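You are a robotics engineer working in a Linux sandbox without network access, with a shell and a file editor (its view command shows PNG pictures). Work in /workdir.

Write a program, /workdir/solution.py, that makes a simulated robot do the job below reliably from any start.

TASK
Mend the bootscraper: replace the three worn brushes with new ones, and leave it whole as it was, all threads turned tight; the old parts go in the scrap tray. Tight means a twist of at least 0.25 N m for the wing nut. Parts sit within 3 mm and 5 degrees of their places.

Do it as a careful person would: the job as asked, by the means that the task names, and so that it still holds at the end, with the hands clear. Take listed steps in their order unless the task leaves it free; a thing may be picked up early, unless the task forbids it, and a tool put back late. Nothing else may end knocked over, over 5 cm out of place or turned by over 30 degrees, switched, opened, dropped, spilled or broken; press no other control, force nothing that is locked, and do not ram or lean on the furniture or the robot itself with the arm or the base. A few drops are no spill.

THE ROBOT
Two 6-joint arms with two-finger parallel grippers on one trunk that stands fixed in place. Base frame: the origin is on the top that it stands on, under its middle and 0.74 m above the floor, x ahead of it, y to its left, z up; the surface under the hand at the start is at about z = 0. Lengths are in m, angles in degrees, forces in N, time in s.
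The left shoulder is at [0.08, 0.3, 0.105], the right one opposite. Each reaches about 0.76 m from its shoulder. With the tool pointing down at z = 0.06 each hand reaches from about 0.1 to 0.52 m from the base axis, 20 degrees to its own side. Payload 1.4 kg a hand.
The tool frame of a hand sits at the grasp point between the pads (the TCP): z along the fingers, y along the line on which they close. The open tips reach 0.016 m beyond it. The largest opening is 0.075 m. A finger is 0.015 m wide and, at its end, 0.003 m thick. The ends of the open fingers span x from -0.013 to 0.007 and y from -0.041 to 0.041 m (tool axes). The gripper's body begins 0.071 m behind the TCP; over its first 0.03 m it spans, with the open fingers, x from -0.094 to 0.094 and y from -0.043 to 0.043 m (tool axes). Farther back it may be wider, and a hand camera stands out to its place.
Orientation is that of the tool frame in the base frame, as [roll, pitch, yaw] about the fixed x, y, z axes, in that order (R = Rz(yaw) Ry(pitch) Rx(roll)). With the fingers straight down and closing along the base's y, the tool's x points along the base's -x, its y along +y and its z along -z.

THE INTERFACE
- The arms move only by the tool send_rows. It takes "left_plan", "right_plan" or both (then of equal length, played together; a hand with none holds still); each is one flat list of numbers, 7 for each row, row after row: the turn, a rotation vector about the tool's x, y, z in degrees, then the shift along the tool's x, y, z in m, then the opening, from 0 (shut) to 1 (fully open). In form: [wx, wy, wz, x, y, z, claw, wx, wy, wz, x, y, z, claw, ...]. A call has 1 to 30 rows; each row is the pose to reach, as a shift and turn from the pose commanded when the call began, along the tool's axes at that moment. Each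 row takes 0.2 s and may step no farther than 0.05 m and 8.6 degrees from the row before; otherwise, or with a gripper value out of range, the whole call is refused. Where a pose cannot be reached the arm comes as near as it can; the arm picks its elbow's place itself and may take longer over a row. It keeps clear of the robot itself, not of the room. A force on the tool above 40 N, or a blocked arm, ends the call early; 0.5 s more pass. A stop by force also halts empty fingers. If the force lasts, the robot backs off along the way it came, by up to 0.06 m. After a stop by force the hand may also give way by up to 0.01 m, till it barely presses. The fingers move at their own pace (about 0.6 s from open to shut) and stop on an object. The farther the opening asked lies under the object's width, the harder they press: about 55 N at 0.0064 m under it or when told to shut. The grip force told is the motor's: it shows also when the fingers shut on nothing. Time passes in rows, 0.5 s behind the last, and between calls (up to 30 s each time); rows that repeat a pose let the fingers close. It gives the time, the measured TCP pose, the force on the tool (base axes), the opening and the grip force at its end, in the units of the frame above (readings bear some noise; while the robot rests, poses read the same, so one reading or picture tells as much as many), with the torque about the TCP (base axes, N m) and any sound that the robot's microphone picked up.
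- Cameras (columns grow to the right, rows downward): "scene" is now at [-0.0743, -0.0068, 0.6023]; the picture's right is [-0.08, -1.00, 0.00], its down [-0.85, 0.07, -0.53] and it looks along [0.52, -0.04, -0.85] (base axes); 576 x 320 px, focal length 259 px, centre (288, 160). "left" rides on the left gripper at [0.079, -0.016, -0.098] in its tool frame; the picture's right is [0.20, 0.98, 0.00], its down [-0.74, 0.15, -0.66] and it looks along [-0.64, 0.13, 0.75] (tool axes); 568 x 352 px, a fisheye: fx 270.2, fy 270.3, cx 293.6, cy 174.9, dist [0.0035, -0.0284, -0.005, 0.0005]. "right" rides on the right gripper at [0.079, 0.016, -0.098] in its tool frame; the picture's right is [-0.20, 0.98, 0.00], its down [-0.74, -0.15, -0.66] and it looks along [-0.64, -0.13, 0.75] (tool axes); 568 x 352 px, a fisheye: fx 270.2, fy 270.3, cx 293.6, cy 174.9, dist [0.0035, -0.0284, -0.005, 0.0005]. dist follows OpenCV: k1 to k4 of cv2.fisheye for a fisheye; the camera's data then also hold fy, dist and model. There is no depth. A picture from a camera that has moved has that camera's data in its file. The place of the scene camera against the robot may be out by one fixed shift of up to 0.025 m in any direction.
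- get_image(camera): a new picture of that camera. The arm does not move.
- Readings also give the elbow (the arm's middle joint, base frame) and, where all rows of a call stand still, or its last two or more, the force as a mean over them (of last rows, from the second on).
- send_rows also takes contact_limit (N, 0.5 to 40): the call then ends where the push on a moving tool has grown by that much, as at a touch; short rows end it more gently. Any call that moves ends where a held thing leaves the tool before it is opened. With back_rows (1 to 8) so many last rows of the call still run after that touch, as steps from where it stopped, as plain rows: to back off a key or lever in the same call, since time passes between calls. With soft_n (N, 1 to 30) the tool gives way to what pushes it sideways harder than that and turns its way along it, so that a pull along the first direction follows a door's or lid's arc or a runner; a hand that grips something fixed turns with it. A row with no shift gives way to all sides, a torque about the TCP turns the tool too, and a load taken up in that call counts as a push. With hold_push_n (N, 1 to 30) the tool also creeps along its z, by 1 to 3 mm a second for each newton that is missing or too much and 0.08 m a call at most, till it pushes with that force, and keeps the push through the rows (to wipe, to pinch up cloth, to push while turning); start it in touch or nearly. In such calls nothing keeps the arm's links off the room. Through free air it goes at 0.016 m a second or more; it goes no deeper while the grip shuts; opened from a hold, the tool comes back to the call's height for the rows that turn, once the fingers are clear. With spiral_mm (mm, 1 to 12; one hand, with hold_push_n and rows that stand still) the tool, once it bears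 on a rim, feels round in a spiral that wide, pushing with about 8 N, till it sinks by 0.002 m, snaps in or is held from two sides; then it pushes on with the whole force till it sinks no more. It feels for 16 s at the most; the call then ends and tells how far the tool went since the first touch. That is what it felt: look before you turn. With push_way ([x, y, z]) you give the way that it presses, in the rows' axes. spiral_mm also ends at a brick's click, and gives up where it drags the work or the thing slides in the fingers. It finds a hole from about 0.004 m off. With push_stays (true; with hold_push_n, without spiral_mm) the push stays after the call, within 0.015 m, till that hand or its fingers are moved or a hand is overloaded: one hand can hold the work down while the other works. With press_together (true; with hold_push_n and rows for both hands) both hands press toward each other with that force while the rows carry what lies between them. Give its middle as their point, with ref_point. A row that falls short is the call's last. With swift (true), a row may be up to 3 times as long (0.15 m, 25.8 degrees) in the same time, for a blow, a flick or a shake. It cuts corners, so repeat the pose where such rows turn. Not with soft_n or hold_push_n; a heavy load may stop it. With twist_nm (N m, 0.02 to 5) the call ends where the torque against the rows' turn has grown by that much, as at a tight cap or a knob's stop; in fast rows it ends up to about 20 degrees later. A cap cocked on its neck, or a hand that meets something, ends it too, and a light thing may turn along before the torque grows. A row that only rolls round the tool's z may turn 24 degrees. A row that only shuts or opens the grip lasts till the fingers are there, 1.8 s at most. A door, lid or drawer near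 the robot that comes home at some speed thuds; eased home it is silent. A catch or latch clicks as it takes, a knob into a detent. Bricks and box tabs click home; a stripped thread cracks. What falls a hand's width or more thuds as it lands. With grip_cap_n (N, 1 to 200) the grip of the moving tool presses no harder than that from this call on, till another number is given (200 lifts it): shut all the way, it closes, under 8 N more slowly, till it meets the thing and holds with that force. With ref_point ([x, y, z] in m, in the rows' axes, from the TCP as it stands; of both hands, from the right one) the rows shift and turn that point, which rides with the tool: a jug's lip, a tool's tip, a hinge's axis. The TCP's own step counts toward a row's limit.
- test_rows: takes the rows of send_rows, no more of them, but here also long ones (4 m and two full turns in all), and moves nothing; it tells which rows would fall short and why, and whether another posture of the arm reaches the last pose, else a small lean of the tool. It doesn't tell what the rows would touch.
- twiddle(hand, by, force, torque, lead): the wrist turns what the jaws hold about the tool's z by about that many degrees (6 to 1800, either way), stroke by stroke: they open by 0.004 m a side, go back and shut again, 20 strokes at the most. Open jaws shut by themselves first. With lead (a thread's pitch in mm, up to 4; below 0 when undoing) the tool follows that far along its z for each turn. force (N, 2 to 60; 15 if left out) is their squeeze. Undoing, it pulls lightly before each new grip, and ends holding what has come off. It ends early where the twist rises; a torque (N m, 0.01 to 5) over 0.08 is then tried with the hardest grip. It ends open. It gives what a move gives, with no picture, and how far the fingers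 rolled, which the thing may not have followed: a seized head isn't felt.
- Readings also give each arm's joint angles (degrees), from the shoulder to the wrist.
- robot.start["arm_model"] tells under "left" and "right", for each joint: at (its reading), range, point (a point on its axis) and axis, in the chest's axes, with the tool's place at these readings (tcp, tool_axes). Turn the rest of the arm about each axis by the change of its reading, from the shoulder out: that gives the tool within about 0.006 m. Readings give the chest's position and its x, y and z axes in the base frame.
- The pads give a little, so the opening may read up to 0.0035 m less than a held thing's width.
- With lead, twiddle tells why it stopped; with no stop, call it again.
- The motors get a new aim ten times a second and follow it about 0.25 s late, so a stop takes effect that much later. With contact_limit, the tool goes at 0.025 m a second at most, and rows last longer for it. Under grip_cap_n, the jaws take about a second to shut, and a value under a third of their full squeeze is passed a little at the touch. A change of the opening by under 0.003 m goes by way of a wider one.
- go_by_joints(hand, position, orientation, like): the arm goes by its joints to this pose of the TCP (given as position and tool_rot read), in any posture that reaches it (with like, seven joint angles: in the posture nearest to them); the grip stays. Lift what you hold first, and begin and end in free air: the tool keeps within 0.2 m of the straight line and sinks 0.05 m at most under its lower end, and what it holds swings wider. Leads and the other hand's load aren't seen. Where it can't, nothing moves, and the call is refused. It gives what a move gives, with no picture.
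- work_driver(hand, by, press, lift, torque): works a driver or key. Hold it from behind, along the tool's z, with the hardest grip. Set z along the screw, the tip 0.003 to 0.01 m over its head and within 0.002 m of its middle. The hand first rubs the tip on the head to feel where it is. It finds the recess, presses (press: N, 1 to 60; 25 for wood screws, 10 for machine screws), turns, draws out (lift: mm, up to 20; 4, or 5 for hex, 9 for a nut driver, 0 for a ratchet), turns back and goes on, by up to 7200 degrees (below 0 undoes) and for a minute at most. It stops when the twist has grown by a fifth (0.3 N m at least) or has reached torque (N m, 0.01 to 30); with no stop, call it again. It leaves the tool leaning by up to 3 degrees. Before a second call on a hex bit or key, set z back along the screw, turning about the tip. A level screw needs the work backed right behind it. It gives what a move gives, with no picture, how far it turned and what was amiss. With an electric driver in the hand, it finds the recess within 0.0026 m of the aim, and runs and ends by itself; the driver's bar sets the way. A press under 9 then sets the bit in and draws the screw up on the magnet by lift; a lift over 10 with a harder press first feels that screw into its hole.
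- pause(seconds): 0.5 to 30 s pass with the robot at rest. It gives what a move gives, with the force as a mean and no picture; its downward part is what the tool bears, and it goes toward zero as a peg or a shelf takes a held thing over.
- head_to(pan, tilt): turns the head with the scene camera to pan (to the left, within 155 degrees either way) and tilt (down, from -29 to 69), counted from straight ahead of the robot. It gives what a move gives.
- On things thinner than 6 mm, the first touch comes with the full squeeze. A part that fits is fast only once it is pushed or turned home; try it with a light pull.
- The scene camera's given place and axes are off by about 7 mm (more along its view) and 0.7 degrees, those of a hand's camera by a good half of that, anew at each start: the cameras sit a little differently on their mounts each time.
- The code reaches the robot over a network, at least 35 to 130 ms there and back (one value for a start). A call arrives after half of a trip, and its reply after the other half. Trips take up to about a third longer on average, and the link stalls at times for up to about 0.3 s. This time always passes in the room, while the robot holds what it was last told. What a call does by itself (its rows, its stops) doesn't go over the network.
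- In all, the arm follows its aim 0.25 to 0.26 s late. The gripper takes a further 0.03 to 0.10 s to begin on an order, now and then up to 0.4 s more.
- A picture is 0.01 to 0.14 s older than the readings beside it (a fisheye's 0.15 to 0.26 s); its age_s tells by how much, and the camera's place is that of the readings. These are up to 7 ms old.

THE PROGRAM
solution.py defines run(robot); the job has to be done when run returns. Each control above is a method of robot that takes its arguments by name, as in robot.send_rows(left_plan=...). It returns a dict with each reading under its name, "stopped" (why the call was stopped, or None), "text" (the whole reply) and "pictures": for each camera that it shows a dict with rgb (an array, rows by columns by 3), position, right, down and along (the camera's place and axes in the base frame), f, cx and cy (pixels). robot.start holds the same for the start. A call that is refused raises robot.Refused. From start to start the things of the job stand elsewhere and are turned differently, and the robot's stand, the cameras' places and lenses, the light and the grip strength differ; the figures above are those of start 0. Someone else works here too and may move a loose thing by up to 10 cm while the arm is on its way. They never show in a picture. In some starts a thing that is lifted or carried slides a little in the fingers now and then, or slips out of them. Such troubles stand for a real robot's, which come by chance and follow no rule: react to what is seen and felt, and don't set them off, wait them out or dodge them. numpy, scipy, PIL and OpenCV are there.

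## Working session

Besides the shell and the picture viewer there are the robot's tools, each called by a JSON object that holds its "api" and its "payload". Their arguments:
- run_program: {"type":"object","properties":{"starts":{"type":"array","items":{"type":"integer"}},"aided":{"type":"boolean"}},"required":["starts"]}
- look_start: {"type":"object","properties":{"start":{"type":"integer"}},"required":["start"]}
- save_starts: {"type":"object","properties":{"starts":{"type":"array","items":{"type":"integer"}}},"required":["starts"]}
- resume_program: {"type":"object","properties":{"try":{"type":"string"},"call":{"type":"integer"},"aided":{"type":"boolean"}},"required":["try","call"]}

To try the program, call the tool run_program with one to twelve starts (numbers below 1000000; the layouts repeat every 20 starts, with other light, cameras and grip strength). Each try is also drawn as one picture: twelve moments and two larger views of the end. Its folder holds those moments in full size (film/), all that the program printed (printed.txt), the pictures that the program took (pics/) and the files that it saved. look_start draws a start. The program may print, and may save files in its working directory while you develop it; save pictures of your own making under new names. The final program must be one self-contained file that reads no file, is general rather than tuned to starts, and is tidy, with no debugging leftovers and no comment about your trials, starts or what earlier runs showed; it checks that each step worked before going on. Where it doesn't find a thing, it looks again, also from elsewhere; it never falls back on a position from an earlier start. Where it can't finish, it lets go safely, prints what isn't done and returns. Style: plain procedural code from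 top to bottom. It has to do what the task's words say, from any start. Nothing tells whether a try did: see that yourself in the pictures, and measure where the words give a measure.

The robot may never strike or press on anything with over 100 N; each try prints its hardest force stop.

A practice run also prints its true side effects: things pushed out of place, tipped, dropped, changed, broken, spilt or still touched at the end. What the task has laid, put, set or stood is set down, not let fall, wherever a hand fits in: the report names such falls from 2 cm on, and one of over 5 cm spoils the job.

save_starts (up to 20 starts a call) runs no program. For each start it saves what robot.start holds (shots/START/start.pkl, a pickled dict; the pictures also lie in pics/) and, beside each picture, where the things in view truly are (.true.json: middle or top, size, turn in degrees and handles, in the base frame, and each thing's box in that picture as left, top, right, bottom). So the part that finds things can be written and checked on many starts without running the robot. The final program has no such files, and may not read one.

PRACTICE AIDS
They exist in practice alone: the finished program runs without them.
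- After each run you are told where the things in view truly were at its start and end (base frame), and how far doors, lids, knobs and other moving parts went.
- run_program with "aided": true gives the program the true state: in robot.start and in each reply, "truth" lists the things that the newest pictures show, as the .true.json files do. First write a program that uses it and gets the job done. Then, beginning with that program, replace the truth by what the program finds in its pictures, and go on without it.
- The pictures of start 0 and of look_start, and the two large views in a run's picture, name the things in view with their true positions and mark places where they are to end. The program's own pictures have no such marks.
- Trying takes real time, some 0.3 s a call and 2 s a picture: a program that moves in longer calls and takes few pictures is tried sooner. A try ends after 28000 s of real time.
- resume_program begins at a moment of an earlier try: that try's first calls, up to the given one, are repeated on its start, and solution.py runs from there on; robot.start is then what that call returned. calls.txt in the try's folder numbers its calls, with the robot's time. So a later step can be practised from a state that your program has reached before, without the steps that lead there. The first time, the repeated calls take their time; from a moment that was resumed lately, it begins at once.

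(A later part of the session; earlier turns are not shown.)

```bash
cd /workdir/dev; cat e_move.py; cat d_track.py
```

```text
# ---------------------------------------------------------------- moving

def update(reply):
    """Take in a reply. The play of a joint that has moved is unknown again."""
    for arm in S["arms"].values():
        before = arm["q"]
        take_readings(arm, reply)
        kept = np.exp(-np.abs(arm["q"] - before) / 2)
        i = arm["index"][PLAY]
        S["x"][i] *= kept
        S["P"][i, :] *= kept[:, None]
        S["P"][:, i] *= kept
        S["P"][i, i] += (1 - kept ** 2) * PLAY_SD ** 2
    return reply


def holds(arm, width, play=0.004):
    return abs(arm["gap"] - width) < play and arm["squeeze"] > 5


def lose_track(name):
    """Note that a part is no longer held or seated, but lies somewhere near where it was."""
    thing = S["things"][name]
    if thing["host"] in SIDE:
        S["arms"][thing["host"]]["load"] = None
    put(name, place(name), 0.003, 3)
    thing["lost"] = True


def check_load(arm):
    """Raise Trouble if the load has left the fingers, or hangs in them otherwise than it was taken."""
    thing = arm["load"]
    if thing and not holds(arm, arm["held gap"], 0.0025):
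        update(S["robot"].pause(seconds=1))
        if arm["gap"] < 0.002 or arm["squeeze"] < 5:
            lose_track(thing["name"])
            raise Trouble("the %s slipped out of the fingers" % thing["name"])
        if not holds(arm, arm["held gap"], 0.0025):
            arm["held gap"] = arm["gap"]
            thing.update(askew=thing["askew"] or thing["kind"] != "worn brush",
                         seat=thing["seat"] @ shift(z=-thing["width"] / 3))
            raise Trouble("the %s has shifted in the fingers" % thing["name"])


def plan_for(arm, aims):
    """Joint aims as rows, with rotation vectors that run on past half a turn."""
    plan, turned = [], np.zeros(3)
    for aim in aims:
        row = unnudge(inv(arm["sent"]) @ forward(arm, aim)[0])
        turned = row[3:] * (1 - 2 * np.pi / norm(row[3:])) if norm(row[3:] - turned) > np.pi else row[3:]
        plan += [*np.degrees(turned), *row[:3], np.clip(arm["opening"] / OPEN, 0, 1)]
    return {arm["name"] + "_plan": [float(v) for v in plan]}


def settle(arm):
    """Make the pose where the arm is its commanded pose."""
    position, orientation, angles = arm["told"]
    try:
        update(S["robot"].go_by_joints(hand=arm["name"], position=position, orientation=orientation, like=angles))
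    except S["robot"].Refused:
        log("REFUSED")  #D
        return
    arm["aim"] = inverse(arm, pose_from(position, orientation), arm["motors"])[0]
    arm.update(sent=forward(arm, arm["aim"])[0], jolted=False)


def send(arm, aims, opening=None, **options):
    """Send joint aims as rows. Returns why the arm was stopped, or None."""
    arm.update(opening=arm["opening"] if opening is None else opening, home=False)
    rows, last, scale = [], arm["aim"], 3 if options.get("swift") else 1
    for aim in aims:
        distance, degrees = apart(forward(arm, last)[0], forward(arm, aim)[0])
        rows += list(np.linspace(last, aim, int(max(distance / 0.047, degrees / 8.3) / scale) + 2)[1:])
        last = aim
    for first in range(0, len(rows), 30):
        try:
            reply = update(S["robot"].send_rows(**plan_for(arm, rows[first:first + 30]), **options))
        except S["robot"].Refused as refusal:
            raise Trouble("a move was refused: %s" % refusal)
        arm["aim"] = rows[first:first + 30][-1]
        arm["sent"] = forward(arm, arm["aim"])[0]
        note_move(arm, reply, options)  #D
        stopped = reply["stopped"] or next((key for key in reply if "out of reach" in key), None)
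        if stopped:
            arm.update(aim=arm["motors"], sent=arm["read"], jolted=True)
        if stopped and not reply["stopped"]:
            settle(arm)
        check_load(arm)
        if stopped:
            return stopped
    return None


def strain(arm, q, press=0.0):
    """How far the motors must be aimed past q to bear the hand and its load, and to press down with this force."""
    T, J = forward(arm, q)
    weight = np.array([0, 0, arm["load"]["weight"] if arm["load"] else 0])
    lever = T[:3, :3] @ arm["load"]["seat"][:3, 3] if arm["load"] else np.zeros(3)
    return J.T @ np.r_[weight - [0, 0, press], np.cross(lever, weight)] / STIFFNESS - sag(arm, q)


def follow_joints(arm, path, opening=None, press=0.0, **options):
    """Follow joint readings, one a row, aiming ahead of friction and load."""
    q, aims = arm["q"], []
    lead = arm["aim"] - q - strain(arm, q)
    for goal in path:
        lag = FRICTION + BACKLASH + DRAG * (reach(arm, forward(arm, goal)[0]) - 0.2)
        lead = np.clip(lead + 8 * (goal - q), -lag, lag)
        aims.append(np.clip(goal + lead + strain(arm, goal, press), *(arm["range"] + [0.2, -0.2]).T))
        q = goal
    return send(arm, aims, opening, **options)


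def leaned(arm, T, margin=2.0, near=None):
    """The joint readings for T, with the tool leaned away from the shoulder, or else towards it, till T is reached."""
    out = rad(bearing(arm, T @ shift(z=-0.18)))
    for way in 1, -1:
        angle = 0.0
        while angle < 55:
            tilt = rot(way * rad(angle) * np.array([np.sin(out), -np.cos(out), 0]))
            q, left = joints_for(arm, pose(tilt @ T[:3, :3], T[:3, 3]), near)
            if left >= margin:
                return q
            angle += np.clip((margin - left) / 1.5, 0.1, 5)
    raise Trouble("the %s hand cannot reach %s" % (arm["name"], T[:3, 3].round(2)))


def joint_path(arm, poses, margin):
    path = [arm["q"]]
    for T in poses:
        path.append(leaned(arm, T, margin, path[-1]))
    return path[1:]


def follow(arm, poses, opening=None, **options):
    """Follow true tool poses, one a row."""
    return follow_joints(arm, joint_path(arm, poses, 0.8), opening, **options)


def line(A, B, step):
    """Poses in a straight line from just after A to B."""
    distance, degrees = apart(A, B)
    return [blend(A, B, t) for t in np.linspace(0, 1, int(max(distance, degrees / 240) / step) + 2)[1:]]


def go(arm, *goals, step=0.02, **options):
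    """Go straight from pose to pose."""
    stopped = follow(arm, [T for A, B in zip((tool(arm), *goals), goals) for T in line(A, B, step)], **options)
    log("    off", (1000 * (tool(arm) - goals[-1])[:3, 3]).round(1), np.degrees(rotvec(tool(arm)[:3, :3] @ goals[-1][:3, :3].T)).round(1))  #D
    return stopped


def grip(arm, opening, force=200):
    return send(arm, [arm["aim"]], opening, grip_cap_n=force)


def ease(arm, poses):
    """The degrees left to the nearest limit in any of these poses."""
    return min(min(margin, 105 - abs(q[5])) for q, margin in (joints_for(arm, T) for T in poses))


def within_reach(arm, poses):
    return all(ease(arm, [T]) > 2 for T in poses)


def allowed(arm, poses):
    """Whether the wrist has room at these poses, and the robot's own check lets the arm pass through them."""
    if wrist_room(arm, poses).min() < 0:
        return False
    make_way(arm)
    stops = [arm["aim"], *(leaned(arm, T) for T in poses)]
    path = [q for a, b in zip(stops, stops[1:]) for q in np.linspace(a, b, 7)[1:]]
    text = S["robot"].test_rows(**plan_for(arm, path))["text"]
    log("  TEST", (1000 * poses[-1][:3, 3]).round(), text[:300])  #D
    return "every row is in reach" in text


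# ---------------------------------------------------------------- keeping clear

BODY = np.r_[cloud([box((-0.094, 0.094), (-0.043, 0.043), (-0.11, -0.071), DARK)], 0.018),
             cloud([box((-0.085, 0), (-0.04, 0.04), (-0.2, -0.135), DARK)], 0.04)]
ROBOT = [box((-0.1, 0.05), (-0.05, 0.05), (0, 0.7), UNKNOWN), box((-1, -0.04), (-1, 1), (0, 0.005), UNKNOWN)] + [
    part for y in (-0.3, 0.3) for part in (box((0.02, 0.1), (y - 0.105, y + 0.105), (0, 0.02), UNKNOWN),
                                           box((0, 0.115), (y - 0.055, y + 0.055), (0, 0.16), UNKNOWN))]
LEAFLET = [box((0.135, 0.4), (-0.31, 0.31), (0, 0.5), UNKNOWN)]
TABLE_TOP = [(np.eye(4), [box((-1, 1), (-1, 1), (-1, 0), TABLE)])]
MAP_CELL, MAP_SIZE = 0.004, 500


def hand_points(opening, end=0.01):
    """Points all over the hand, up to this far beyond the TCP."""
    fingers = np.concatenate([finger_points(hull, opening, side) for hull in FINGER_HULLS for side in (-1, 1)])
    return np.r_[BODY, np.unique(fingers[fingers[:, 2] < end].round(4), axis=0)]


def bulk(arm, opening):
    """Points all over the hand and what it holds."""
    held = [apply(arm["load"]["seat"], cloud(arm["load"]["boxes"]))] if arm["load"] else []
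    return np.concatenate([hand_points(opening), *held])


def table_end(side):
    """How far the table goes on to this side, by the scene camera's place as it is known by now."""
    camera = eye(S["ends"][side])
    ray = camera[:3, :3] @ S["ends"][side]["ray"]
    return camera[1, 3] - camera[2, 3] * ray[1] / ray[2]


def wrist_room(arm, poses):
    """For each pose, the room between the table's end and the wrist's housing, which stands out from the arm."""
    x, y = (spread(poses, [(0, 0, -0.185)])[:, 0, :2] - arm["points"][0][:2]).T
    return arm["side"] * (table_end(arm["side"]) - arm["points"][0][1] - y - 0.04 * y / np.hypot(x, y)) - 0.06


def obstacles():
    """The robot's own stand, what lies beyond the table's ends, and the things at rest: poses with boxes."""
    beyond = [box((-1, 1), (end, 3 * end), (0, 1), UNKNOWN) for end in (table_end(1), table_end(-1))]
    return [(np.eye(4), ROBOT + beyond)] + [(place(name), S["things"][name]["boxes"]) for name in resting()]


def spread(poses, points):
    """These points at each of these poses."""
    poses = np.array(poses)
    return points @ poses[:, :3, :3].transpose(0, 2, 1) + poses[:, None, :3, 3]


def clearance(poses, points, reserved=()):
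    """For each pose, how near these points come to an obstacle."""
    points, room = spread(poses, points), np.full(len(poses), 0.1)
    for T, boxes in [*reserved, *obstacles()]:
        x, y, z = np.moveaxis(apply(inv(T), points), -1, 0)
        for low, high, _, _ in boxes:
            gaps = [np.abs(v - (a + b) / 2) - (b - a) / 2 for v, a, b in zip((x, y, z), low, high)]
            room = np.minimum(room, np.maximum(np.maximum(gaps[0], gaps[1]), gaps[2]).min(1))
    return room


def intrusion(poses, points):
    """For each pose, how far these points reach into the space behind the bootscraper, where its leaflet leans."""
    if "base" not in S["things"]:
        return np.zeros(len(poses))
    x, y, z = np.moveaxis(spread(inv(place("base")) @ poses, points), -1, 0)
    return np.maximum(np.minimum(x - 0.125 - 0.7 * z, 0.31 - np.abs(y)).max(1), 0)


def cells(points):
    return np.clip(points[..., :2] / MAP_CELL + MAP_SIZE / 2 + 0.5, 0, MAP_SIZE - 1).astype(np.int32)


def other_arm(arm):
    return S["arms"]["left" if arm["name"] == "right" else "right"]


def relief():
    """A map of the heights of the obstacles."""
    heights = np.zeros((MAP_SIZE, MAP_SIZE), np.float32)
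    solids = [apply(T, cloud([b], 9)) for T, boxes in obstacles() for b in boxes]
    for corners in sorted(solids, key=lambda corners: corners[:, 2].max()):
        cv2.fillConvexPoly(heights, cv2.convexHull(cells(corners)), corners[:, 2].max())
    return heights


def skyline():
    """A map of the heights at which a hand and its load pass safely over the table."""
    return cv2.dilate(relief(), cv2.getStructuringElement(cv2.MORPH_ELLIPSE, (7, 7))) + 0.022


def lack_of_height(sky, poses, points):
    """For each pose, by how much it would have to rise for these points to be above the skyline."""
    points = spread(poses, points)
    x, y = np.moveaxis(cells(points), -1, 0)
    return (sky[y, x] - points[..., 2]).max(1)


def yaw_of(arm, T):
    """The tool's yaw, counted the way round that the wrist takes."""
    return bearing(arm, T) + wrap(heading(T @ turn(y=180)) - bearing(arm, T))


def route(arm, A, B, via, share, sky, points):
    """The cost and poses of a way from above A to above B, as low as is safe, with this share of the turn by via."""
    yaws, knots = [yaw_of(arm, A), yaw_of(arm, B)], np.array([[*A[:2, 3], 0], [*via, share], [*B[:2, 3], 1]])
    first, last = (turn(z=-yaw)[:3, :3] @ T[:3, :3] for yaw, T in zip(yaws, (A, B)))
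    tilt, steps = rotvec(first.T @ last), [knots[:1]]
    for a, b in zip(knots, knots[1:]):
        degrees = (b - a)[2] * np.hypot(yaws[1] - yaws[0], np.degrees(norm(tilt)))
        steps.append(np.linspace(a, b, 2 * int(max(norm((b - a)[:2]) / 0.034, degrees / 7.5) + 0.99) + 1)[1:])
    x, y, t = np.concatenate(steps).T
    yaw, poses = np.interp(t, [0, 1], yaws), np.tile(np.eye(4), (len(t), 1, 1))
    poses[:, :3, :3] = (Rotation.from_rotvec(np.outer(rad(yaw), [0, 0, 1])).as_matrix() @ first
                        @ Rotation.from_rotvec(np.outer(t, tilt)).as_matrix())
    poses[:, 0, 3], poses[:, 1, 3] = x, y
    need = np.pad(lack_of_height(sky, poses, points), 1)
    need, poses, yaw = np.max([need[:-2], need[1:-1], need[2:]], 0)[::2], poses[::2], yaw[::2]
    z = np.clip(need, 0 if arm["load"] else np.clip(min(A[2, 3], B[2, 3]), 0.1, 0.15), 0.22)
    z[0], z[-1] = max(z[0], A[2, 3]), max(z[-1], B[2, 3])
    poses[:, 2, 3] = z = (z - 0.025 * np.abs(np.subtract.outer(range(len(z)), range(len(z))))).max(1)
    out = poses[:, :2, 3] - arm["points"][0][:2]
    far, wrist = norm(out, axis=1), np.abs(yaw - np.degrees(np.arctan2(out[:, 1], out[:, 0])))
    stretch = far + 1.25 * np.maximum(z, 0.06) - 0.34 * (out * poses[:, :2, 2]).sum(1) / far - 0.52
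    crowding = 0.2 - norm(poses[:, :2, 3] - other_arm(arm)["read"][:2, 3], axis=1)
    faults = (need - z, 0.17 - far, (wrist - 102) / 500, stretch / 4, crowding, intrusion(poses, points),
              -wrist_room(arm, poses))
    heights = np.r_[z, np.arange(z[0], A[2, 3], -0.03), np.arange(z[-1], B[2, 3], -0.03)]
    return (0.04 + heights ** 2 * (16 if arm["load"] else 1)).sum() + 30 * np.maximum(faults, 0).sum(), list(poses)


def way_to(arm, T, opening=None):
    """Joint readings along the cheapest of many routes through free air to T, or None."""
    A, sky, points = tool(arm), skyline(), bulk(arm, max(opening or 0, arm["gap"]))
    routes, best = [(0, [A])], (np.inf, None)
    if norm((T - A)[:2, 3]) > 0.025 or apart(A, T)[1] > 15:
        vias = [(A + T)[:2, 3] / 2 + (x, y) for x in ticks(0.19, 0.06) for y in ticks(0.19, 0.06)]
        vias += [A[:2, 3], T[:2, 3]]
        routes = sorted((route(arm, A, T, via, share, sky, points) for via in vias for share in (0, 0.5, 1)),
                        key=lambda choice: choice[0])
    for cost, poses in routes[:25]:
        if cost < best[0]:
            rise = line(A, poses[0], 0.03) if poses[0][2, 3] > A[2, 3] + 0.003 else []
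            try:
                path = joint_path(arm, rise + poses[1:] + line(poses[-1], T, 0.03), 2)
            except Trouble:
                continue
            true = np.array([tool(arm, q=q) for q in path])
            cruise = slice(len(rise), len(rise) + len(poses) - 2)
            lack = np.maximum(lack_of_height(sky, true, points), 0)[cruise]
            if cost + 30 * lack.sum() < best[0] and (lack.sum() < 0.02 or clearance(true, points)[cruise].min() > 0):
                best = cost + 30 * lack.sum(), path
                info = "top %.0f lack %.0f rows %d" % (1000 * true[:, 2, 3].max(), 1000 * max(lack, default=0), len(path))  #D
    if best[1]: log(" travel cost %.2f" % best[0], info)  #D
    return best[1]


def travel(arm, T, opening=None):
    if arm["jolted"]:
        settle(arm)
    path = way_to(arm, T, opening)
    if not path:
        raise Trouble("the %s arm finds no way to %s" % (arm["name"], T[:3, 3].round(2)))
    path = [arm["q"], *path]
    stopped = follow_joints(arm, path[1:], opening)
    if stopped or apart(tool(arm), T)[0] > 0.015:
        arm["snags"] += [T, tool(arm)]
        got = norm(path - arm["q"], axis=1).argmin()
        follow_joints(arm, path[max(got - 4, 0):max(got, 1) if stopped else -1][::-1])
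        raise Trouble("the %s arm was held up on its way" % arm["name"])


def snagged(arm, T):
    """Whether the arm has been held up at about this place, or on its way there."""
    return any(apart(T, snag)[0] < 0.05 for snag in arm["snags"])


def go_home(arm):
    if not arm["home"]:
        T = shift(0.2, arm["side"] * np.clip(abs(table_end(arm["side"])) - 0.15, 0.3, 0.44), 0.15)
        travel(arm, T @ down(yaw=bearing(arm, T)))
        arm["home"] = True


def make_way(arm):
    go_home(other_arm(arm))


# ---------------------------------------------------------------- what is where
# One Kalman filter holds the errors of both arms and of the scene camera, and the places (x, y, yaw) of the things.
# For each arm: joint offsets, play in the joints, the shift and tilt of its stand, and the camera's place on its mount.

OFFSETS, PLAY, SHIFT, TILT, CAMERA = slice(0, 6), slice(6, 12), slice(12, 15), slice(15, 17), slice(17, 23)
SCENE = np.arange(46, 52)
PLAY_SD = np.array([0.07, 0.05, 0.05, 0.08, 0.12, 0.1])
ARM_SD = np.r_[0.8, 0.2, 0.25, 3, 2.5, 3.5, PLAY_SD, [0.03] * 3, 0.006, 0.007, [0.0035] * 3, [0.004] * 3]
SHOULDER_DROOP, STAND_TILT = 1.0, -0.0165    # usual errors: degrees in the second joint, radians about y
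MISFIT_SD = np.r_[0, 0, 0, 0.4, 0.4, 0.4, [0] * 6, [0.002] * 3, [0] * 8, 0.001, 0.001, 0.4]
SCENE_SD = np.r_[[0.016] * 3, [0.008] * 3]
SIGHT_SD = np.r_[[0.00015] * 3, [0.0012] * 3]
MOUNT = {"left": pose(rot([-0.5998, -0.4878, 1.3035]), [0.0786, -0.0162, -0.0973]),
         "right": pose(rot([-0.5153, -0.6327, 1.6894]), [0.0786, 0.0162, -0.0973])}

# A finger in mm, measured from its pad: two hulls around it, and the edges that the camera sees against the table.
FINGER_HULLS = [[(-8, 0, 16), (8, 0, 16), (8, 3, 16), (-8, 3, 16), (8, 8, -12), (8, 0, -12), (-28, 0, -12)],
                [(8, 8, -12), (8, 0, -12), (-28, 0, -12), (8, 26, -55), (12, 26, -72), (9, 0, -72), (-52, 0, -47),
                 (-40, 28, -63)]]
FINGER_EDGES = [([(-4.0, 0, 15.9), (-14.1, 0, 5.5), (-40.7, 0, -31.6)],
                 [(7, 1.5, 18.8), (7, 7.1, -11.9), (7, 21.8, -47.3)]),
                ([(-4.1, 0, 17.1), (-15.4, 0, 7.1), (-36.6, 0, -34.1)],
                 [(7, 1.0, 21.1), (7, 7.1, -12.4), (7, 23.0, -50.3)])]

S = {}


def begin(robot):
    """Set up the filter. The arms' readings of the tool's position are right in their rest posture."""
    S.update(robot=robot, things={}, x=np.zeros(52), P=np.diag(np.r_[ARM_SD, ARM_SD, SCENE_SD] ** 2))
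    S["arms"] = {name: new_arm(robot.start, name) for name in SIDE}
    for k, arm in enumerate(S["arms"].values()):
        arm.update(index=23 * k + np.arange(23), load=None, home=False, snags=[])
        S["x"][arm["index"][[OFFSETS.start + 1, TILT.start + 1]]] = SHOULDER_DROOP, STAND_TILT
        confirm(lambda x: tool(arm, x), arm["index"], np.array([0.002, 0.002, 0.004, 1, 1, 1]))


def mount(arm, x=None):
    return MOUNT[arm["name"]] @ nudge((S["x"] if x is None else x)[arm["index"]][CAMERA])


def stand(arm, errors):
    R, shoulder = rot([*errors[TILT], 0]), arm["points"][0]
    return pose(R, errors[SHIFT] + shoulder - R @ shoulder)


def tool(arm, x=None, q=None):
    """Where the tool really is."""
    errors = (S["x"] if x is None else x)[arm["index"]]
    return stand(arm, errors) @ forward(arm, (arm["q"] if q is None else q) + errors[OFFSETS] + errors[PLAY])[0]


def eye(pic, x=None):
    """Where the camera really was when it took this picture."""
    x = S["x"] if x is None else x
    if pic["arm"]:
        return tool(pic["arm"], x, pic["q"]) @ mount(pic["arm"], x)
    return shift(*x[SCENE[:3]]) @ pic["given"] @ pose(rot(x[SCENE[3:]]))


def joints_for(arm, T, near=None):
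    """The joint readings at which the tool is really at T, and the degrees left to the nearest limit.

    A nearly straight elbow counts as a limit, since the arm then sways."""
    errors = S["x"][arm["index"]]
    q, solved = inverse(arm, inv(stand(arm, errors)) @ T, near)
    q = q - errors[OFFSETS] - errors[PLAY]
    return q, min(*(q - arm["range"][:, 0]), *(arm["range"][:, 1] - q), (q[2] - 30) / 6) if solved else -99.0


def enter(name, kind, host=None, seat=None):
    """Enter a thing. Its host is the thing it sits on, the hand that holds it, or None; seat is its pose there."""
    S["things"][name] = dict(kind, name=name, index=len(S["x"]) + np.arange(3), host=host, seat=seat, lost=False,
                             askew=False, tight=False, misses=0, alarms=0)
    S["x"], S["P"] = np.pad(S["x"], (0, 3)), np.pad(S["P"], (0, 3))


def put(name, T, sd, sd_yaw):
    """Note that a thing lies by itself at T, known to within sd (m) and sd_yaw (degrees)."""
    S["things"][name].update(host=None, rest=inv(flat(T)) @ T)
    i = S["things"][name]["index"]
    S["x"][i] = T[0, 3], T[1, 3], heading(T)
    S["P"][i, :] = S["P"][:, i] = 0
    doubt(name, sd, sd_yaw)


def doubt(name, sd, sd_yaw):
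    i = S["things"][name]["index"]
    S["P"][i, i] += np.square([sd, sd, sd_yaw])


def place(name, x=None):
    thing = S["things"][name]
    if thing["host"] in SIDE:
        return tool(S["arms"][thing["host"]], x) @ thing["seat"]
    if thing["host"]:
        return place(thing["host"], x) @ thing["seat"]
    px, py, yaw = (S["x"] if x is None else x)[thing["index"]]
    return shift(px, py) @ turn(z=yaw) @ thing["rest"]


def hosted(host):
    return [name for name, thing in S["things"].items() if thing["host"] == host]


def resting():
    """The things whose places are known and that no hand holds."""
    return [name for name, thing in S["things"].items() if thing["host"] not in SIDE and not thing["lost"]]


def loose_parts():
    """The parts that lie by themselves at known places."""
    return [name for name in resting() if not S["things"][name]["host"] and "width" in S["things"][name]]


def assembly(name, key="boxes"):
    """The boxes or marks of a thing and of all that sits on it."""
    parts = [S["things"][part] for part in hosted(name)]
    return S["things"][name][key] + [(*b[:3], b[3] * (part["kind"] == "side brush"))
                                     for part in parts for b in moved(part["seat"], part[key])]


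def observe(model, index, match, least, sd=SIGHT_SD):
    """Match model(state), a pose in the camera's frame, to a picture. Returns the share matched.

    The filter is updated if that is at least least."""
    prior, H = model(S["x"]), np.zeros((6, len(S["x"])))
    for i in index:
        x = S["x"].copy()
        x[i] += 1e-4
        H[:, i] = unnudge(inv(prior) @ model(x)) / 1e-4
    covariance = H @ S["P"] @ H.T + np.diag(sd ** 2)
    T, after, share = match(prior, covariance)
    change, info = unnudge(inv(prior) @ T), inv(covariance)
    surprise = change @ info @ change
    log("   fit %.2f surprise %.1f" % (share, surprise), (1000 * change[:3]).round(1), np.degrees(change[3:]).round(1))  #D
    if surprise > 60:
        return 0.0
    if share >= least:
        gain = S["P"] @ H.T @ info
        S["x"] = S["x"] + gain @ change
        S["P"] = S["P"] - gain @ (covariance - after) @ gain.T
    return share


def confirm(model, index, sd):
    """Note that model(state), a pose, is right as it stands to within sd."""
    observe(model, index, lambda prior, covariance: (prior, inv(inv(covariance) + np.diag(sd ** -2.0)), 1.0), 1)


def finger_points(hull, opening, side):
    corners = (np.array(hull) / 1000 + [0, opening / 2, 0]) * [1, side, 1]
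    return np.concatenate([(t * corners[:, None] + (1 - t) * corners).reshape(-1, 3) for t in (0.25, 0.5)])


def scene_photo(pic=None):
    pic = classify(dict(pic or S["robot"].get_image(camera="scene")["pictures"]["scene"]))
    u, _, vt = np.linalg.svd(np.c_[pic["right"], pic["down"], pic["along"]])
    pic.update(arm=None, index=SCENE, given=pose(u @ vt, pic["position"]))
    pic["camera"] = eye(pic)
    note_photo(pic)  #D
    return pic


def masked(arm, pic, opening, load):
    """A picture from this hand's camera, with the hand itself and this load masked out."""
    hidden = np.zeros(pic["rgb"].shape[:2], np.uint8)
    solids = [finger_points(hull, opening, side) for hull in FINGER_HULLS for side in (-1, 1)]
    for points in solids + [apply(load["seat"], cloud([b])) for b in (load["boxes"] if load else [])]:
        uv = pixels(pic, apply(inv(mount(arm)), points))
        cv2.fillConvexPoly(hidden, cv2.convexHull(np.round(uv).astype(np.int32)), 1)
    hidden[292:, 120:480] = 1
    v, u = np.indices(hidden.shape)
    hidden[np.hypot(u - pic["cx"], v - pic["cy"]) > 272] = 1
    return dict(pic, arm=arm, index=arm["index"], q=arm["q"], camera=tool(arm) @ mount(arm),
                hidden=cv2.dilate(hidden, cv2.getStructuringElement(cv2.MORPH_ELLIPSE, (11, 11))) > 0)


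def photo(arm):
    """A picture from this hand's camera, once the arm is at rest. It also tells how the load sits in the fingers."""
    update(S["robot"].pause(seconds=0.5))
    check_load(arm)
    pic = classify(dict(S["robot"].get_image(camera=arm["name"])["pictures"][arm["name"]]))
    pic = masked(arm, pic, arm["gap"], None)
    note_photo(pic)  #D
    if arm["load"] and arm["load"]["slides"]:
        see_load(pic)
    return masked(arm, pic, arm["gap"], arm["load"])


def see_fingers(pic):
    """Find the camera's place on the hand from the outline of the open fingers."""
    arm, pic = pic["arm"], dict(pic, hidden=np.zeros_like(pic["hidden"]))
    points, directions = [], []
    for side, (pad_edge, back_edge) in zip((arm["side"], -arm["side"]), FINGER_EDGES):
        for edge, counts, outward in (pad_edge, (4, 25), -side), (back_edge, (14, 18), side):
            corners = (np.array(edge) / 1000 + [0, arm["gap"] / 2, 0]) * [1, side, 1]
            for a, b, count in zip(corners, corners[1:], counts):
                points += [a + t * (b - a) for t in np.linspace(0, 1, count + 2)[1:-1]]
                directions += [outward * (b - a)] * count
    points, directions = np.array(points), np.array(directions)

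    def shape(T):
        return points, edge_normals(pic, T, points, directions), np.full(len(points), DARK)

    share = observe(lambda x: inv(mount(arm, x)), arm["index"][CAMERA], lambda *prior: fit(pic, *prior, shape), 0.7)
    return share >= 0.7


def surroundings(pic, name):
    """All that is at rest but this thing and what sits on it, in the camera's frame."""
    back = inv(eye(pic))
    return [(back @ place(other), S["things"][other]["boxes"]) for other in resting()
            if name not in (other, S["things"][other]["host"])]


def features(pic, name):
    """Functions from a thing's pose in the camera's frame to its outline and its tufts, with all else in the way."""
    boxes, others = assembly(name), surroundings(pic, name)
    gaps = S["things"][name]["kind"] == "new brush" and (lambda T: find_gaps(pic, T, [(T, boxes), *others]))
    return lambda T: outline(pic, T, boxes, others), gaps


def sighting(pic, name):
    """A thing's pose in the camera's frame as a function of the state, and the states that it depends on."""
    return lambda x: inv(eye(pic, x)) @ place(name, x), np.r_[pic["index"], S["things"][name]["index"]]


def see(pic, name, least):
    """Find a standing thing in the picture by its outline, near where it is expected. Returns the share matched.

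    If it matches clearly better with the arm some mm further off than was thought, that is taken to be so."""
    log("  see", name)  #D
    (model, index), before = sighting(pic, name), (S["x"], S["P"].copy())
    sd = SIGHT_SD * (12 if name == "tray" else 1)

    def match(*prior):
        return fit(pic, *prior, *features(pic, name))

    share = observe(model, index, match, least, sd)
    if share < 0.85 and pic["arm"]:
        first, (S["x"], S["P"]) = (S["x"], S["P"]), before
        S["P"][index, index] += MISFIT_SD ** 2
        second = observe(model, index, match, least, sd)
        if second < max(share + 0.08, least):
            S["x"], S["P"] = first
        share = second if second >= share + 0.08 else share
    return share


def measure(pic, name, sd, drops=(None,)):
    """A part's pose by this picture alone, tried from these depths under its expected place, and the share matched."""
    prior = inv(eye(pic)) @ place(name)
    results = [fit(pic, prior, np.diag(sd ** 2), *features(pic, name), None if drop is None else prior @ shift(z=-drop))
            for drop in drops]
    T, _, share = max(results, key=lambda result: result[2])
    after = _  #D
    change = unnudge(inv(prior) @ T)  #D
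    log("  measure", name, ["%.2f" % f[2] for f in results], (1000 * change[:3]).round(1), np.degrees(change[3:]).round(1), "sd", (1000 * np.sqrt(np.diag(after))[:3]).round(1))  #D
    return eye(pic) @ T, share


def see_load(pic):
    """Measure where a held brush sits in the fingers, since it may have slid down in them."""
    arm, thing = pic["arm"], pic["arm"]["load"]
    T, share = measure(pic, thing["name"], np.r_[0.0015, 0.001, 0.005, 0.01, 0.04, 0.01], thing["slides"])
    if share > (0.6 if thing["kind"] == "new brush" else 0.4):
        thing["seat"] = inv(tool(arm)) @ T
```

```bash
cd /workdir; ls runs | grep 026; cat runs/026_start182/printed.txt; echo ----; cat runs/026_start173/printed.txt; echo ----; cat runs/026_start180/printed.txt; ls runs/026_start182; cat dev/off.py; cat dev/mkres.py
```

```text
026_start172
026_start173
026_start174
026_start175
026_start176
026_start177
026_start178
026_start179
026_start180
026_start181
026_start182
026_start183
Trying again: the new brush 1 was not at its place
Trying again: the new brush 2 was not at its place
Trying again: the fingers did not get down beside the new brush 2
Trying again: the fingers did not get down beside the new brush 2
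Trying again: the fingers did not get down beside the new brush 2
Trying again: the fingers did not close on the new brush 2
Trying again: the fingers did not close on the new brush 2
Trying again: no hand can take hold of the left side brush
Trying again: no hand can take hold of the left side brush
Trying again: the fingers did not close on the left side brush
Trying again: the left side brush was hemmed in
Trying again: the left side brush was hemmed in
Trying again: the left side brush was hemmed in
Trying again: the left side brush was hemmed in
Trying again: the left side brush was hemmed in
Trying again: the left side brush was hemmed in
Trying again: the left side brush was hemmed in
Trying again: the left side brush was hemmed in
Trying again: the left side brush was hemmed in
Trying again: the left side brush was hemmed in
Trying again: the left side brush was hemmed in
Trying again: the left side brush was hemmed in
Trying again: the left side brush was hemmed in
Stopped, because the left side brush could not be brought to its place. Not done: the new brush 2 is not on the base; the new brush 3 is not on the base; the left side brush is not on the base; the right side brush is not on the base; the left wing nut is not tightened; the right wing nut is not tightened.
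----
Trying again: the left side brush did not go down into its place
Trying again: the left side brush did not go down into its place
Trying again: the left side brush did not go down into its place
Trying again: the left side brush did not go down into its place
Trying again: the left side brush did not go down into its place
Trying again: the left side brush did not go down into its place
Trying again: the left side brush did not go down into its place
Trying again: the left side brush did not go down into its place
Done: the new brushes are in, both wing nuts are tight, and the worn brushes are in the tray.
----
Trying again: the new brush 3 has been moved
Trying again: the new brush 3 was not at its place
Trying again: the left wing nut cannot be gripped on its stud
Trying again: the left wing nut did not go down into its place
Trying again: the left wing nut did not go down into its place
Done: the new brushes are in, both wing nuts are tight, and the worn brushes are in the tray.
calls.txt
film
film.png
pics
printed.txt
solution.py
"""Offline look at the pictures of a run without a log."""
import json, cv2, numpy as np
from sol import *
import sol
def raw(run, name):
    d=json.load(open('/workdir/runs/%s/pics/%s.json'%(run,name)))
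    d['rgb']=cv2.imread('/workdir/runs/%s/pics/%s.png'%(run,name))[...,::-1].copy()
    return d
def pic(run, name):
    d=classify(raw(run,name)); u,_,vt=np.linalg.svd(np.c_[d['right'],d['down'],d['along']])
    d.update(camera=pose(u@vt,d['position'])); return d
"""mkres.py out.py 'python code for the job' run:checkid ... -> script that resumes from whichever state matches the robot"""
import sys,pickle,base64
states=[]
for a in sys.argv[3:]:
    run,k=a.split(':'); D=pickle.load(open(f'/workdir/runs/{run}/log.pkl','rb')); c=[c for c in D['checks'] if c[0]==int(k)][0]
    states.append((c[0],c[1],base64.b64encode(c[2]).decode())); print(run,'step',c[0],'call',c[1],c[3])
job=sys.argv[2]
open(sys.argv[1],'w').write('''
MAX_TROUBLES=12
MAX_TIME=9999
STATES=%r
def pick_state(robot):
    def d(s):
        A=pickle.loads(zlib.decompress(base64.b64decode(s[2])))["arms"]
        return sum(norm(A[n]["read"][:3,3]-robot.start[n+"_position"]) for n in A)
    return min(STATES,key=d)
def freshen():
    for a in S["arms"].values(): a.setdefault("snags",[])
    if "left" in S.get("ends",()): S["ends"]={s:dict(arm=None,given=shift(z=.6),ray=np.array([0,S["ends"][n],-.6])) for n,s in SIDE.items()}
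    for n,t in S["things"].items():
        for k,K in dict(nut=NUT,worn=WORN_BRUSH,new=NEW_BRUSH,side=SIDE_BRUSH,base=BASE,tray=TRAY).items():
            if k in n: t.update(K)
        t.setdefault("askew",False); t.setdefault("tight",False); t.setdefault("alarms",0)
'''%(states,)+(('''STEPS=()
def run(robot):
    begin(robot)
    try:
        %s
    except (Trouble,Missing) as e: log("NOT DONE",e)
'''%job) if job else ''))
```

```bash
cd /workdir/dev; cat mock.py; cat mocks.sh; cat z_debug.py; cat build.sh; cat ed.py; cat x5.py
```

```text
"""Kinematic dry run of the planning on the saved layouts: mock.py seed start..."""
from replay import *
import sol,os
from scipy.spatial.transform import Rotation as Rot
class Mock:
    class Refused(Exception): pass
    def __init__(s,start): s.start=start; s.t=0; s.q={}; s.cmd={}; s.gap={}; s.tw=0; s.leaf=9; s.h={}
    def reply(s,stopped=None,**k):
        r=dict(stopped=stopped,time_s=s.t,**k)
        for n,a in S['arms'].items():
            q=s.q.get(n,a["motors"]); T=forward(a,q)[0]; g=s.gap.get(n,.075)
            r.update({n+'_position':T[:3,3],n+'_tool_rot':Rot.from_matrix(T[:3,:3]).as_euler('xyz',degrees=True),n+'_joint angles':np.insert(q,2,0),n+'_finger_gap':g,n+'_gripper_force':50*(a['opening']==0),n+'_ft_force':[0,0,0],n+'_moment':[0,0,.6]})
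        return r
    def test_rows(s,**k): return dict(text='every row is in reach')
    def go_by_joints(s,**k): raise s.Refused()
    def pause(s,**k): s.t+=.5; return s.reply()
    def head_to(s,**k): s.t+=1; return s.reply()
    def send_rows(s,left_plan=None,right_plan=None,swift=False,**o):
        n='left' if left_plan else 'right'; a=S['arms'][n]; rows=np.array(left_plan or right_plan).reshape(-1,7); assert len(rows)<=30
        C=s.cmd.get(n,a['read']); q=s.q.get(n,a["motors"]); last=C; aim=q; k=3 if swift else 1
        for r in rows:
            T=C@nudge(np.r_[r[3:6],rad(r[:3])]); d,g=apart(last,T); assert d<=.05*k and g<=8.6*k,(d,g); last=T
            aim,m=inverse(a,T,aim); assert m and min(*(aim-a['range'][:,0]),*(a['range'][:,1]-aim))>0,('limit',aim); s.q2=min(getattr(s,'q2',99),aim[2]); tgt=aim-strain(a,aim)-sag(a,aim); fr=FRICTION+DRAG*(reach(a,T)-.2); q=tgt-np.clip(tgt-q,-fr,fr); s.t+=.2
            pts=hand_points(s.gap.get(n,.075))
            if a['load']: pts=np.r_[pts,apply(a['load']['seat'],cloud(a['load']['boxes']))]
            E=a['chest']
            for ax,p,an in zip(a['axes'][:2],a['points'][:2],rad(q-a['at'])): E=E@pose(rot(ax*an),p-rot(ax*an)@p)
            s.elbow=min(getattr(s,'elbow',9),wrist_room(a,[tool(a,q=q)])[0])
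            P=apply(tool(a,q=q),pts); L=s.L; x0=L['centre'][0]-L['size'][1]/2
            lf=np.max([(x0+.73*P[:,2]-P[:,0])*.81,np.abs(P[:,1]-L['centre'][1])-.21,P[:,2]-.265],0).min(); s.leaf=min(s.leaf,lf)
            cl=clearance([tool(a,q=q)],pts)[0] if sys._getframe(4).f_code.co_name=='travel' else 1
            if cl<.006: log('CLOSE',round(1000*cl),(1000*tool(a,q=q)[:3,3]).round())
            if a['load'] and sys._getframe(4).f_code.co_name=='travel': s.h.setdefault(a['load']['kind'],[]).append(P[:,2].min())
            if lf<.02: log("LEAF",round(1000*lf),(1000*tool(a,q=q)[:3,3]).round())
        s.cmd[n]=last; s.q[n]=q; s.t+=.5; op=rows[-1,6]*.075
        if op==0:
            if a['load']: op=a['load']['width']
            else: op=min((t for t in S['things'].values() if 'width' in t),key=lambda t:norm(apply(place(t['name']),(0,t['middle'],t['height']))-tool(a,q=q)[:3,3]))['width']
        s.t+=abs(op-s.gap.get(n,.075))*6; s.gap[n]=op
        if 'twist_nm' in o:
            s.tw+=1
            if s.tw%13==0: s.cmd[n]=forward(a,q)[0]; return s.reply('twist')
        return s.reply()
def dry(st,seed,verbose=False):
    T=shot(st); m=Mock(R.start); m.L=[t for t in T if t['name']=='leaflet'][0]; rng=np.random.default_rng(seed*100+st)
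    DBG.update(lines=[],moves=[],checks=[],step=0,calls=0,depth=0)
    def survey():
        by=[t for t in T if t['name']=='bootscraper base'][0]['centre'][1]; S['ends']={s:dict(arm=None,given=shift(z=.6),ray=np.array([0,by+s*.59,-.6])) for s in (1,-1)}
        for a in S['arms'].values():
            S['x'][a['index'][:6]]=np.clip(rng.normal(size=6),-2,2)*ARM_SD[:6]*(seed>0); go(a,shift(z=.05)@tool(a)); travel(a,down(.22,.3*a['side'],.16)); go(a,down(.2,.3*a['side'],.11,0,-15)); go_home(a)
        k=0
        for t in T:
            P=shift(*t['centre'][:2])@turn(z=t['yaw'])
            if t['name']=='bootscraper base': enter('base',BASE); put('base',P@turn(z=90),.001,1)
            if t['name']=='scrap tray': enter('tray',TRAY); put('tray',P@turn(z=wrap(t['yaw'],90)-t['yaw']),.001,1)
            if t['name'].startswith('green'): k+=1; enter('new brush %d'%k,NEW_BRUSH); put('new brush %d'%k,P,.001,1)
        for k,seat in enumerate(SOLE_SEATS): enter('worn brush %d'%(k+1),WORN_BRUSH,'base',seat)
        for side in SIDE: enter(side+' side brush',SIDE_BRUSH,'base',SIDE_SEATS[side]); enter(side+' wing nut',NUT,'base',NUT_SEATS[side])
        find(nearer_arm(place("tray")), "tray", shift(*place("tray")[:3, 3]) @ down(0, 0, 0.03))
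    sol.survey=survey; sol.photo=lambda a:None; sol.see=lambda *a:1.; sol.respot=lambda *a:True; sol.check_place=lambda *a:None; sol.check_seat=lambda *a:None; sol.watch_neighbours=lambda *a:None; sol.dump=lambda:None; sol.check_load=lambda a:None
    def gauge(a,T):
        seat=a['load']['seat']; gauge_nut(a,T); a['load']['seat']=seat
    sol.gauge_nut=gauge; sol.is_borne=lambda a,g: is_borne(a,g) or True
    if os.environ.get('REDO'):
        def twice():
            assemble(); log('REDO'); take_off_sides()
            for name in hosted('base'): sol.bring(name)
            assemble()
        sol.assemble=twice
    t0=time.time(); sol.run(m); L=DBG['lines']
    sp=[-float(l.split()[6]) for l in L if l.startswith(' travel')]
    print('start',st,'t %.0f cpu %.0f'%(m.t,time.time()-t0),'leaf %.0f elbow %.0f q2 %.0f'%(1000*m.leaf,1000*m.elbow,m.q2),'lack',sorted(sp)[:3],'close',sorted(int(l.split()[1]) for l in L if l.startswith('CLOSE'))[:3],'|',' '.join(l.split()[1][0]+l.split()[2][0]+':'+l.split()[4][0]+l.split()[-2]+('/'+l.split()[-1] if l.split()[-1]!='0' else '') for l in L if l.startswith('GRIP')),' '.join('%s%s(%d,%d)%s'%(l.split()[1][0],l.split()[2][0],*[float(v)/10 for v in l.split('[')[1].split(']')[0].split()],'' if l.endswith('0.02') else '!') for l in L if l.startswith('  PARK')),[l for l in L if l.startswith(('TROUBLE','NOT'))][:3],flush=True)
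    open('/tmp/mock_%d.txt'%st,'w').write('\n'.join(L))
    return draw(st,m.L)
def draw(st,L):
    im=np.full((320,620,3),235,np.uint8); px=lambda P:np.round(np.c_[320-400*P[:,1],300-400*P[:,0]]).astype(np.int32)
    def poly(T,b,c): cv2.polylines(im,[px(apply(T,[(b[0][0],b[0][1],0),(b[1][0],b[0][1],0),(b[1][0],b[1][1],0),(b[0][0],b[1][1],0)]))],True,c,1)
    for b in ROBOT+[box((0,.7),(table_end(1),table_end(-1)),(0,0),0)]: poly(np.eye(4),b,(0,0,0))
    poly(shift(*L['centre'][:2]),box((-.096,.096),(-.21,.21),(0,0),0),(150,150,150))
    for c in DBG['checks']+[(0,0,zlib.compress(state()))]:
        S.update(pickle.loads(zlib.decompress(c[2])))
        for n in hosted(None):
            for b in S['things'][n]['boxes'][:2]: poly(place(n),b,{'n':(0,160,0),'b':(200,0,0),'t':(0,0,200),'w':(0,100,160)}.get(n[0],(160,0,160)))
    for e,f in zip(DBG['moves'],DBG['moves'][1:]):
        if e['load'] and not f['load'] and e['tool'][2,3]<.022: cv2.circle(im,tuple(px(e['tool'][None,:3,3])[0]),3,(0,120,255),-1)
    cv2.putText(im,str(st),(4,16),0,.6,(0,0,0),2); return im
if __name__=='__main__':
    ims=[dry(int(st),int(sys.argv[1])) for st in sys.argv[2:]]
    while len(ims)%3: ims.append(ims[0]*0)
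    cv2.imwrite('/workdir/pics/m.png',np.vstack([np.hstack(ims[i:i+3]) for i in range(0,len(ims),3)]))
#!/bin/bash
# mocks.sh seed "a b c" "d e f"
cd /workdir/dev; (OMP_NUM_THREADS=1 python3 mock.py $1 $2 > /tmp/a.txt 2>&1 &  OMP_NUM_THREADS=1 python3 mock.py $1 $3 > /tmp/b.txt 2>&1; wait); cat /tmp/a.txt /tmp/b.txt

import pickle, sys, time, base64, zlib, copy, traceback
DBG = dict(lines=[], pics=[], moves=[], fits=[], checks=[], calls=0, step=0, depth=0)
np.set_printoptions(suppress=True, linewidth=200)
def log(*a):
    DBG["lines"].append(" ".join(str(x) for x in a))
    if a[0] == "TROUBLE":
        DBG["troubles"] = DBG.get("troubles", 0) + 1
        if DBG["troubles"] > globals().get("MAX_TROUBLES", 99): raise KeyboardInterrupt
def note_fit(pic, T, points, good):
    DBG["fits"].append((pic.get("n"), pixels(pic, apply(T, points)).astype(np.float32), good))
def state():
    return pickle.dumps({k: v for k, v in S.items() if k != "robot"})
def note_photo(pic):
    pic["n"] = len(DBG["pics"])
    raw = {k: v for k, v in pic.items() if k not in ("img", "maps", "hidden", "rgb", "arm")}
    DBG["pics"].append(dict(pic=raw, png=cv2.imencode(".png", pic["rgb"])[1], hidden=np.packbits(pic["hidden"]), arm=pic["arm"] and pic["arm"]["name"], S=zlib.compress(state()), truth=DBG.get("truth")))
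    log("PHOTO", pic["n"], pic["arm"]["name"] if pic["arm"] else "scene")
def note_move(arm, reply, options):
    DBG["moves"].append(dict(name=arm["name"], sent=arm["sent"], read=arm["read"], q=arm["q"], qs=arm["aim"], F=arm["force"], M=arm["moment"], opt=options, stop=reply["stopped"], truth=reply.get("truth"), tool=tool(arm), t=reply["time_s"], load=arm["load"] and arm["load"]["name"]))
    T = tool(arm)
    std = ("stopped", "stops so far", "text", "time_s", "chest", "head pan", "truth", "pictures", "left_", "right_", "left joints allow", "right joints allow")
    odd = {k: v for k, v in reply.items() if not k.startswith(std)}
    log("t%.0f" % reply["time_s"], "c%d" % DBG["calls"], arm["name"][0], (T[:3, 3] * 1000).round(1), "yaw %.1f" % heading(T @ turn(y=180)), "z", np.degrees(T[:2, 2]).round(1), "lag", (arm["q"] - arm["aim"]).round(1),
        "F", arm["force"], "Mz", arm["moment"][2], "gap %.1f" % (1000 * arm["gap"]), reply[arm["name"] + "_gripper_force"], options or "", (reply["stopped"] or "")[:200], odd or "")
def note_truth(name):
    if not DBG.get("truth"): return
    key = {"new": "green", "wor": "worn"}.get(name[:3], "wing" if "nut" in name else "black")
    T = place(name); c = apply(T, {"green": (0, 0, .019), "worn": (0, 0, .019), "wing": (0, 0, .011), "black": (0, -.016, .032)}[key])
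    ts = [t for t in DBG["truth"] if t["name"].startswith(key)]; b = [t for t in DBG["truth"] if t["name"].startswith("boots")]
    if not ts: return log("      TRUE none")
    t = min(ts, key=lambda t: norm(c - t["centre"]))
    log("      TRUE", name, (1000 * np.array(t["centre"])).round(), t["yaw"], t["tilt"], "est-true", (1000 * (c - t["centre"])).round(1), "%.1f" % wrap(heading(T) - t["yaw"], 180),
        *(["base", b[0]["centre"][:2], b[0]["yaw"], "est-true", (1000 * (place("base")[:2, 3] - b[0]["centre"][:2])).round(1)] if b else []))
class Counted:
    def __init__(self, robot): self._r = robot; self.start = robot.start; self.Refused = robot.Refused
    def __getattr__(self, key):
        def call(**kw):
            reply = getattr(self._r, key)(**kw); DBG["calls"] += 1
            DBG["truth"] = reply.get("truth") or DBG.get("truth"); DBG["reply"] = {k: v for k, v in reply.items() if k != "pictures"}
            if reply["time_s"] > globals().get("MAX_TIME", 9999) if "time_s" in reply else 0: raise KeyboardInterrupt
            return reply
        return call
def dump():
    open("log.txt", "w").write("\n".join(DBG["lines"]) + "\n")
    DBG["S"] = state()
    pickle.dump(DBG, open("log.pkl", "wb"))
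def stepped(f):
    def g(*a, **k):
        if DBG["depth"]: return f(*a, **k)
        DBG["step"] += 1
        if RESUME and DBG["step"] < RESUME[0]: return
        if DBG["step"] > globals().get("LAST_STEP", 99): raise KeyboardInterrupt
        DBG["checks"].append((DBG["step"], DBG["calls"], zlib.compress(state()), f.__name__))
        log("STEP", DBG["step"], "call", DBG["calls"], f.__name__, a[:2], "cpu %.0f" % time.process_time()); DBG["depth"] = 1
        try: return f(*a, **k)
        finally: DBG["depth"] = 0
    return g
RESUME = globals().get("RESUME")
for _n in STEPS if "STEPS" in globals() else ("survey", "take_off_nut", "bring", "put_on_nut"): globals()[_n] = stepped(globals()[_n])
_begin = begin
def begin(robot):
    global RESUME
    if "STATES" in globals(): RESUME = pick_state(robot)
    if RESUME:
        S.update(pickle.loads(zlib.decompress(base64.b64decode(RESUME[2]))), robot=robot); DBG["calls"] = RESUME[1]; freshen()
    else: _begin(robot)
_run = run
def run(robot):
    DBG["truth"] = robot.start.get("truth")
    try:
        _run(Counted(robot))
    except KeyboardInterrupt: pass
    except Exception:
        log(traceback.format_exc()); raise
    finally:
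        dump()
#!/bin/bash
cd /workdir/dev; cat a_geom.py b_vision.py c_parts.py c_arm.py d_track.py e_move.py f_find.py f_search.py g_handle.py h_job.py "$@" z_debug.py > ../solution.py; cp ../solution.py sol.py; python3 -c "import sol"
def sub(f,a,b,n=1):
    s=open(f).read(); assert s.count(a)>=1,(f,a); open(f,'w').write(s.replace(a,b) if n==0 else s.replace(a,b,n))
def between(f,a,b,new):
    s=open(f).read(); i=s.index(a); j=s.index(b,i) if b else len(s); open(f,'w').write(s[:i]+new+s[j:])
MAX_TROUBLES=14
MAX_TIME=1900
```

```bash
cd /workdir/runs/026_start182; ls pics | grep png | tr '\n' ' '; echo; wc -l calls.txt; sed -n 1,5p calls.txt | cut -c1-200
```

```text
000_left.png 000_right.png 000_scene.png 002_scene.png 008_left.png 015_right.png 018_scene.png 023_right.png 028_right.png 032_right.png 041_right.png 060_right.png 080_right.png 098_right.png 126_right.png 129_right.png 135_right.png 139_right.png 150_left.png 153_left.png 161_left.png 178_left.png 195_left.png 212_left.png 237_left.png 240_left.png 246_left.png 250_left.png 253_left.png 263_right.png 266_right.png 273_right.png 286_right.png 289_right.png 298_right.png 310_right.png 314_right.png 321_right.png 335_left.png 344_left.png 347_left.png 355_left.png 365_right.png 368_right.png 376_right.png 379_right.png 386_right.png 392_left.png 401_left.png 404_left.png 414_left.png 418_left.png 428_left.png 431_left.png 440_left.png 444_left.png 449_left.png 453_left.png 457_left.png 461_left.png 474_left.png 478_left.png 482_left.png 486_left.png 490_left.png 494_left.png 507_left.png 511_left.png 515_left.png 520_left.png 524_left.png 529_left.png 531_scene.png 535_left.png 539_left.png 543_left.png 547_left.png 551_left.png 555_left.png 567_left.png 571_left.png 575_left.png 579_left.png 583_left.png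 587_left.png 592_left.png 609_left.png 613_left.png 617_left.png 623_left.png 626_left.png 633_left.png 644_left.png 648_left.png 652_left.png 657_left.png 674_left.png 678_left.png 682_left.png 686_left.png 704_left.png 708_left.png 712_left.png 716_left.png 733_left.png 738_left.png 742_left.png 746_left.png 763_left.png 767_left.png 771_left.png 776_left.png 793_left.png 797_left.png 801_left.png 805_left.png 822_left.png 827_left.png 831_left.png 835_left.png 852_left.png 856_left.png 860_left.png 865_left.png 882_left.png 886_left.png 890_left.png 894_left.png 911_left.png 915_left.png 920_left.png 924_left.png 941_left.png 945_left.png 949_left.png 953_left.png 
906 calls.txt
1 1.3 s head_to
2 1.4 s get_image
3 2.4 s send_rows
4 4.6 s send_rows
5 5.8 s send_rows
```

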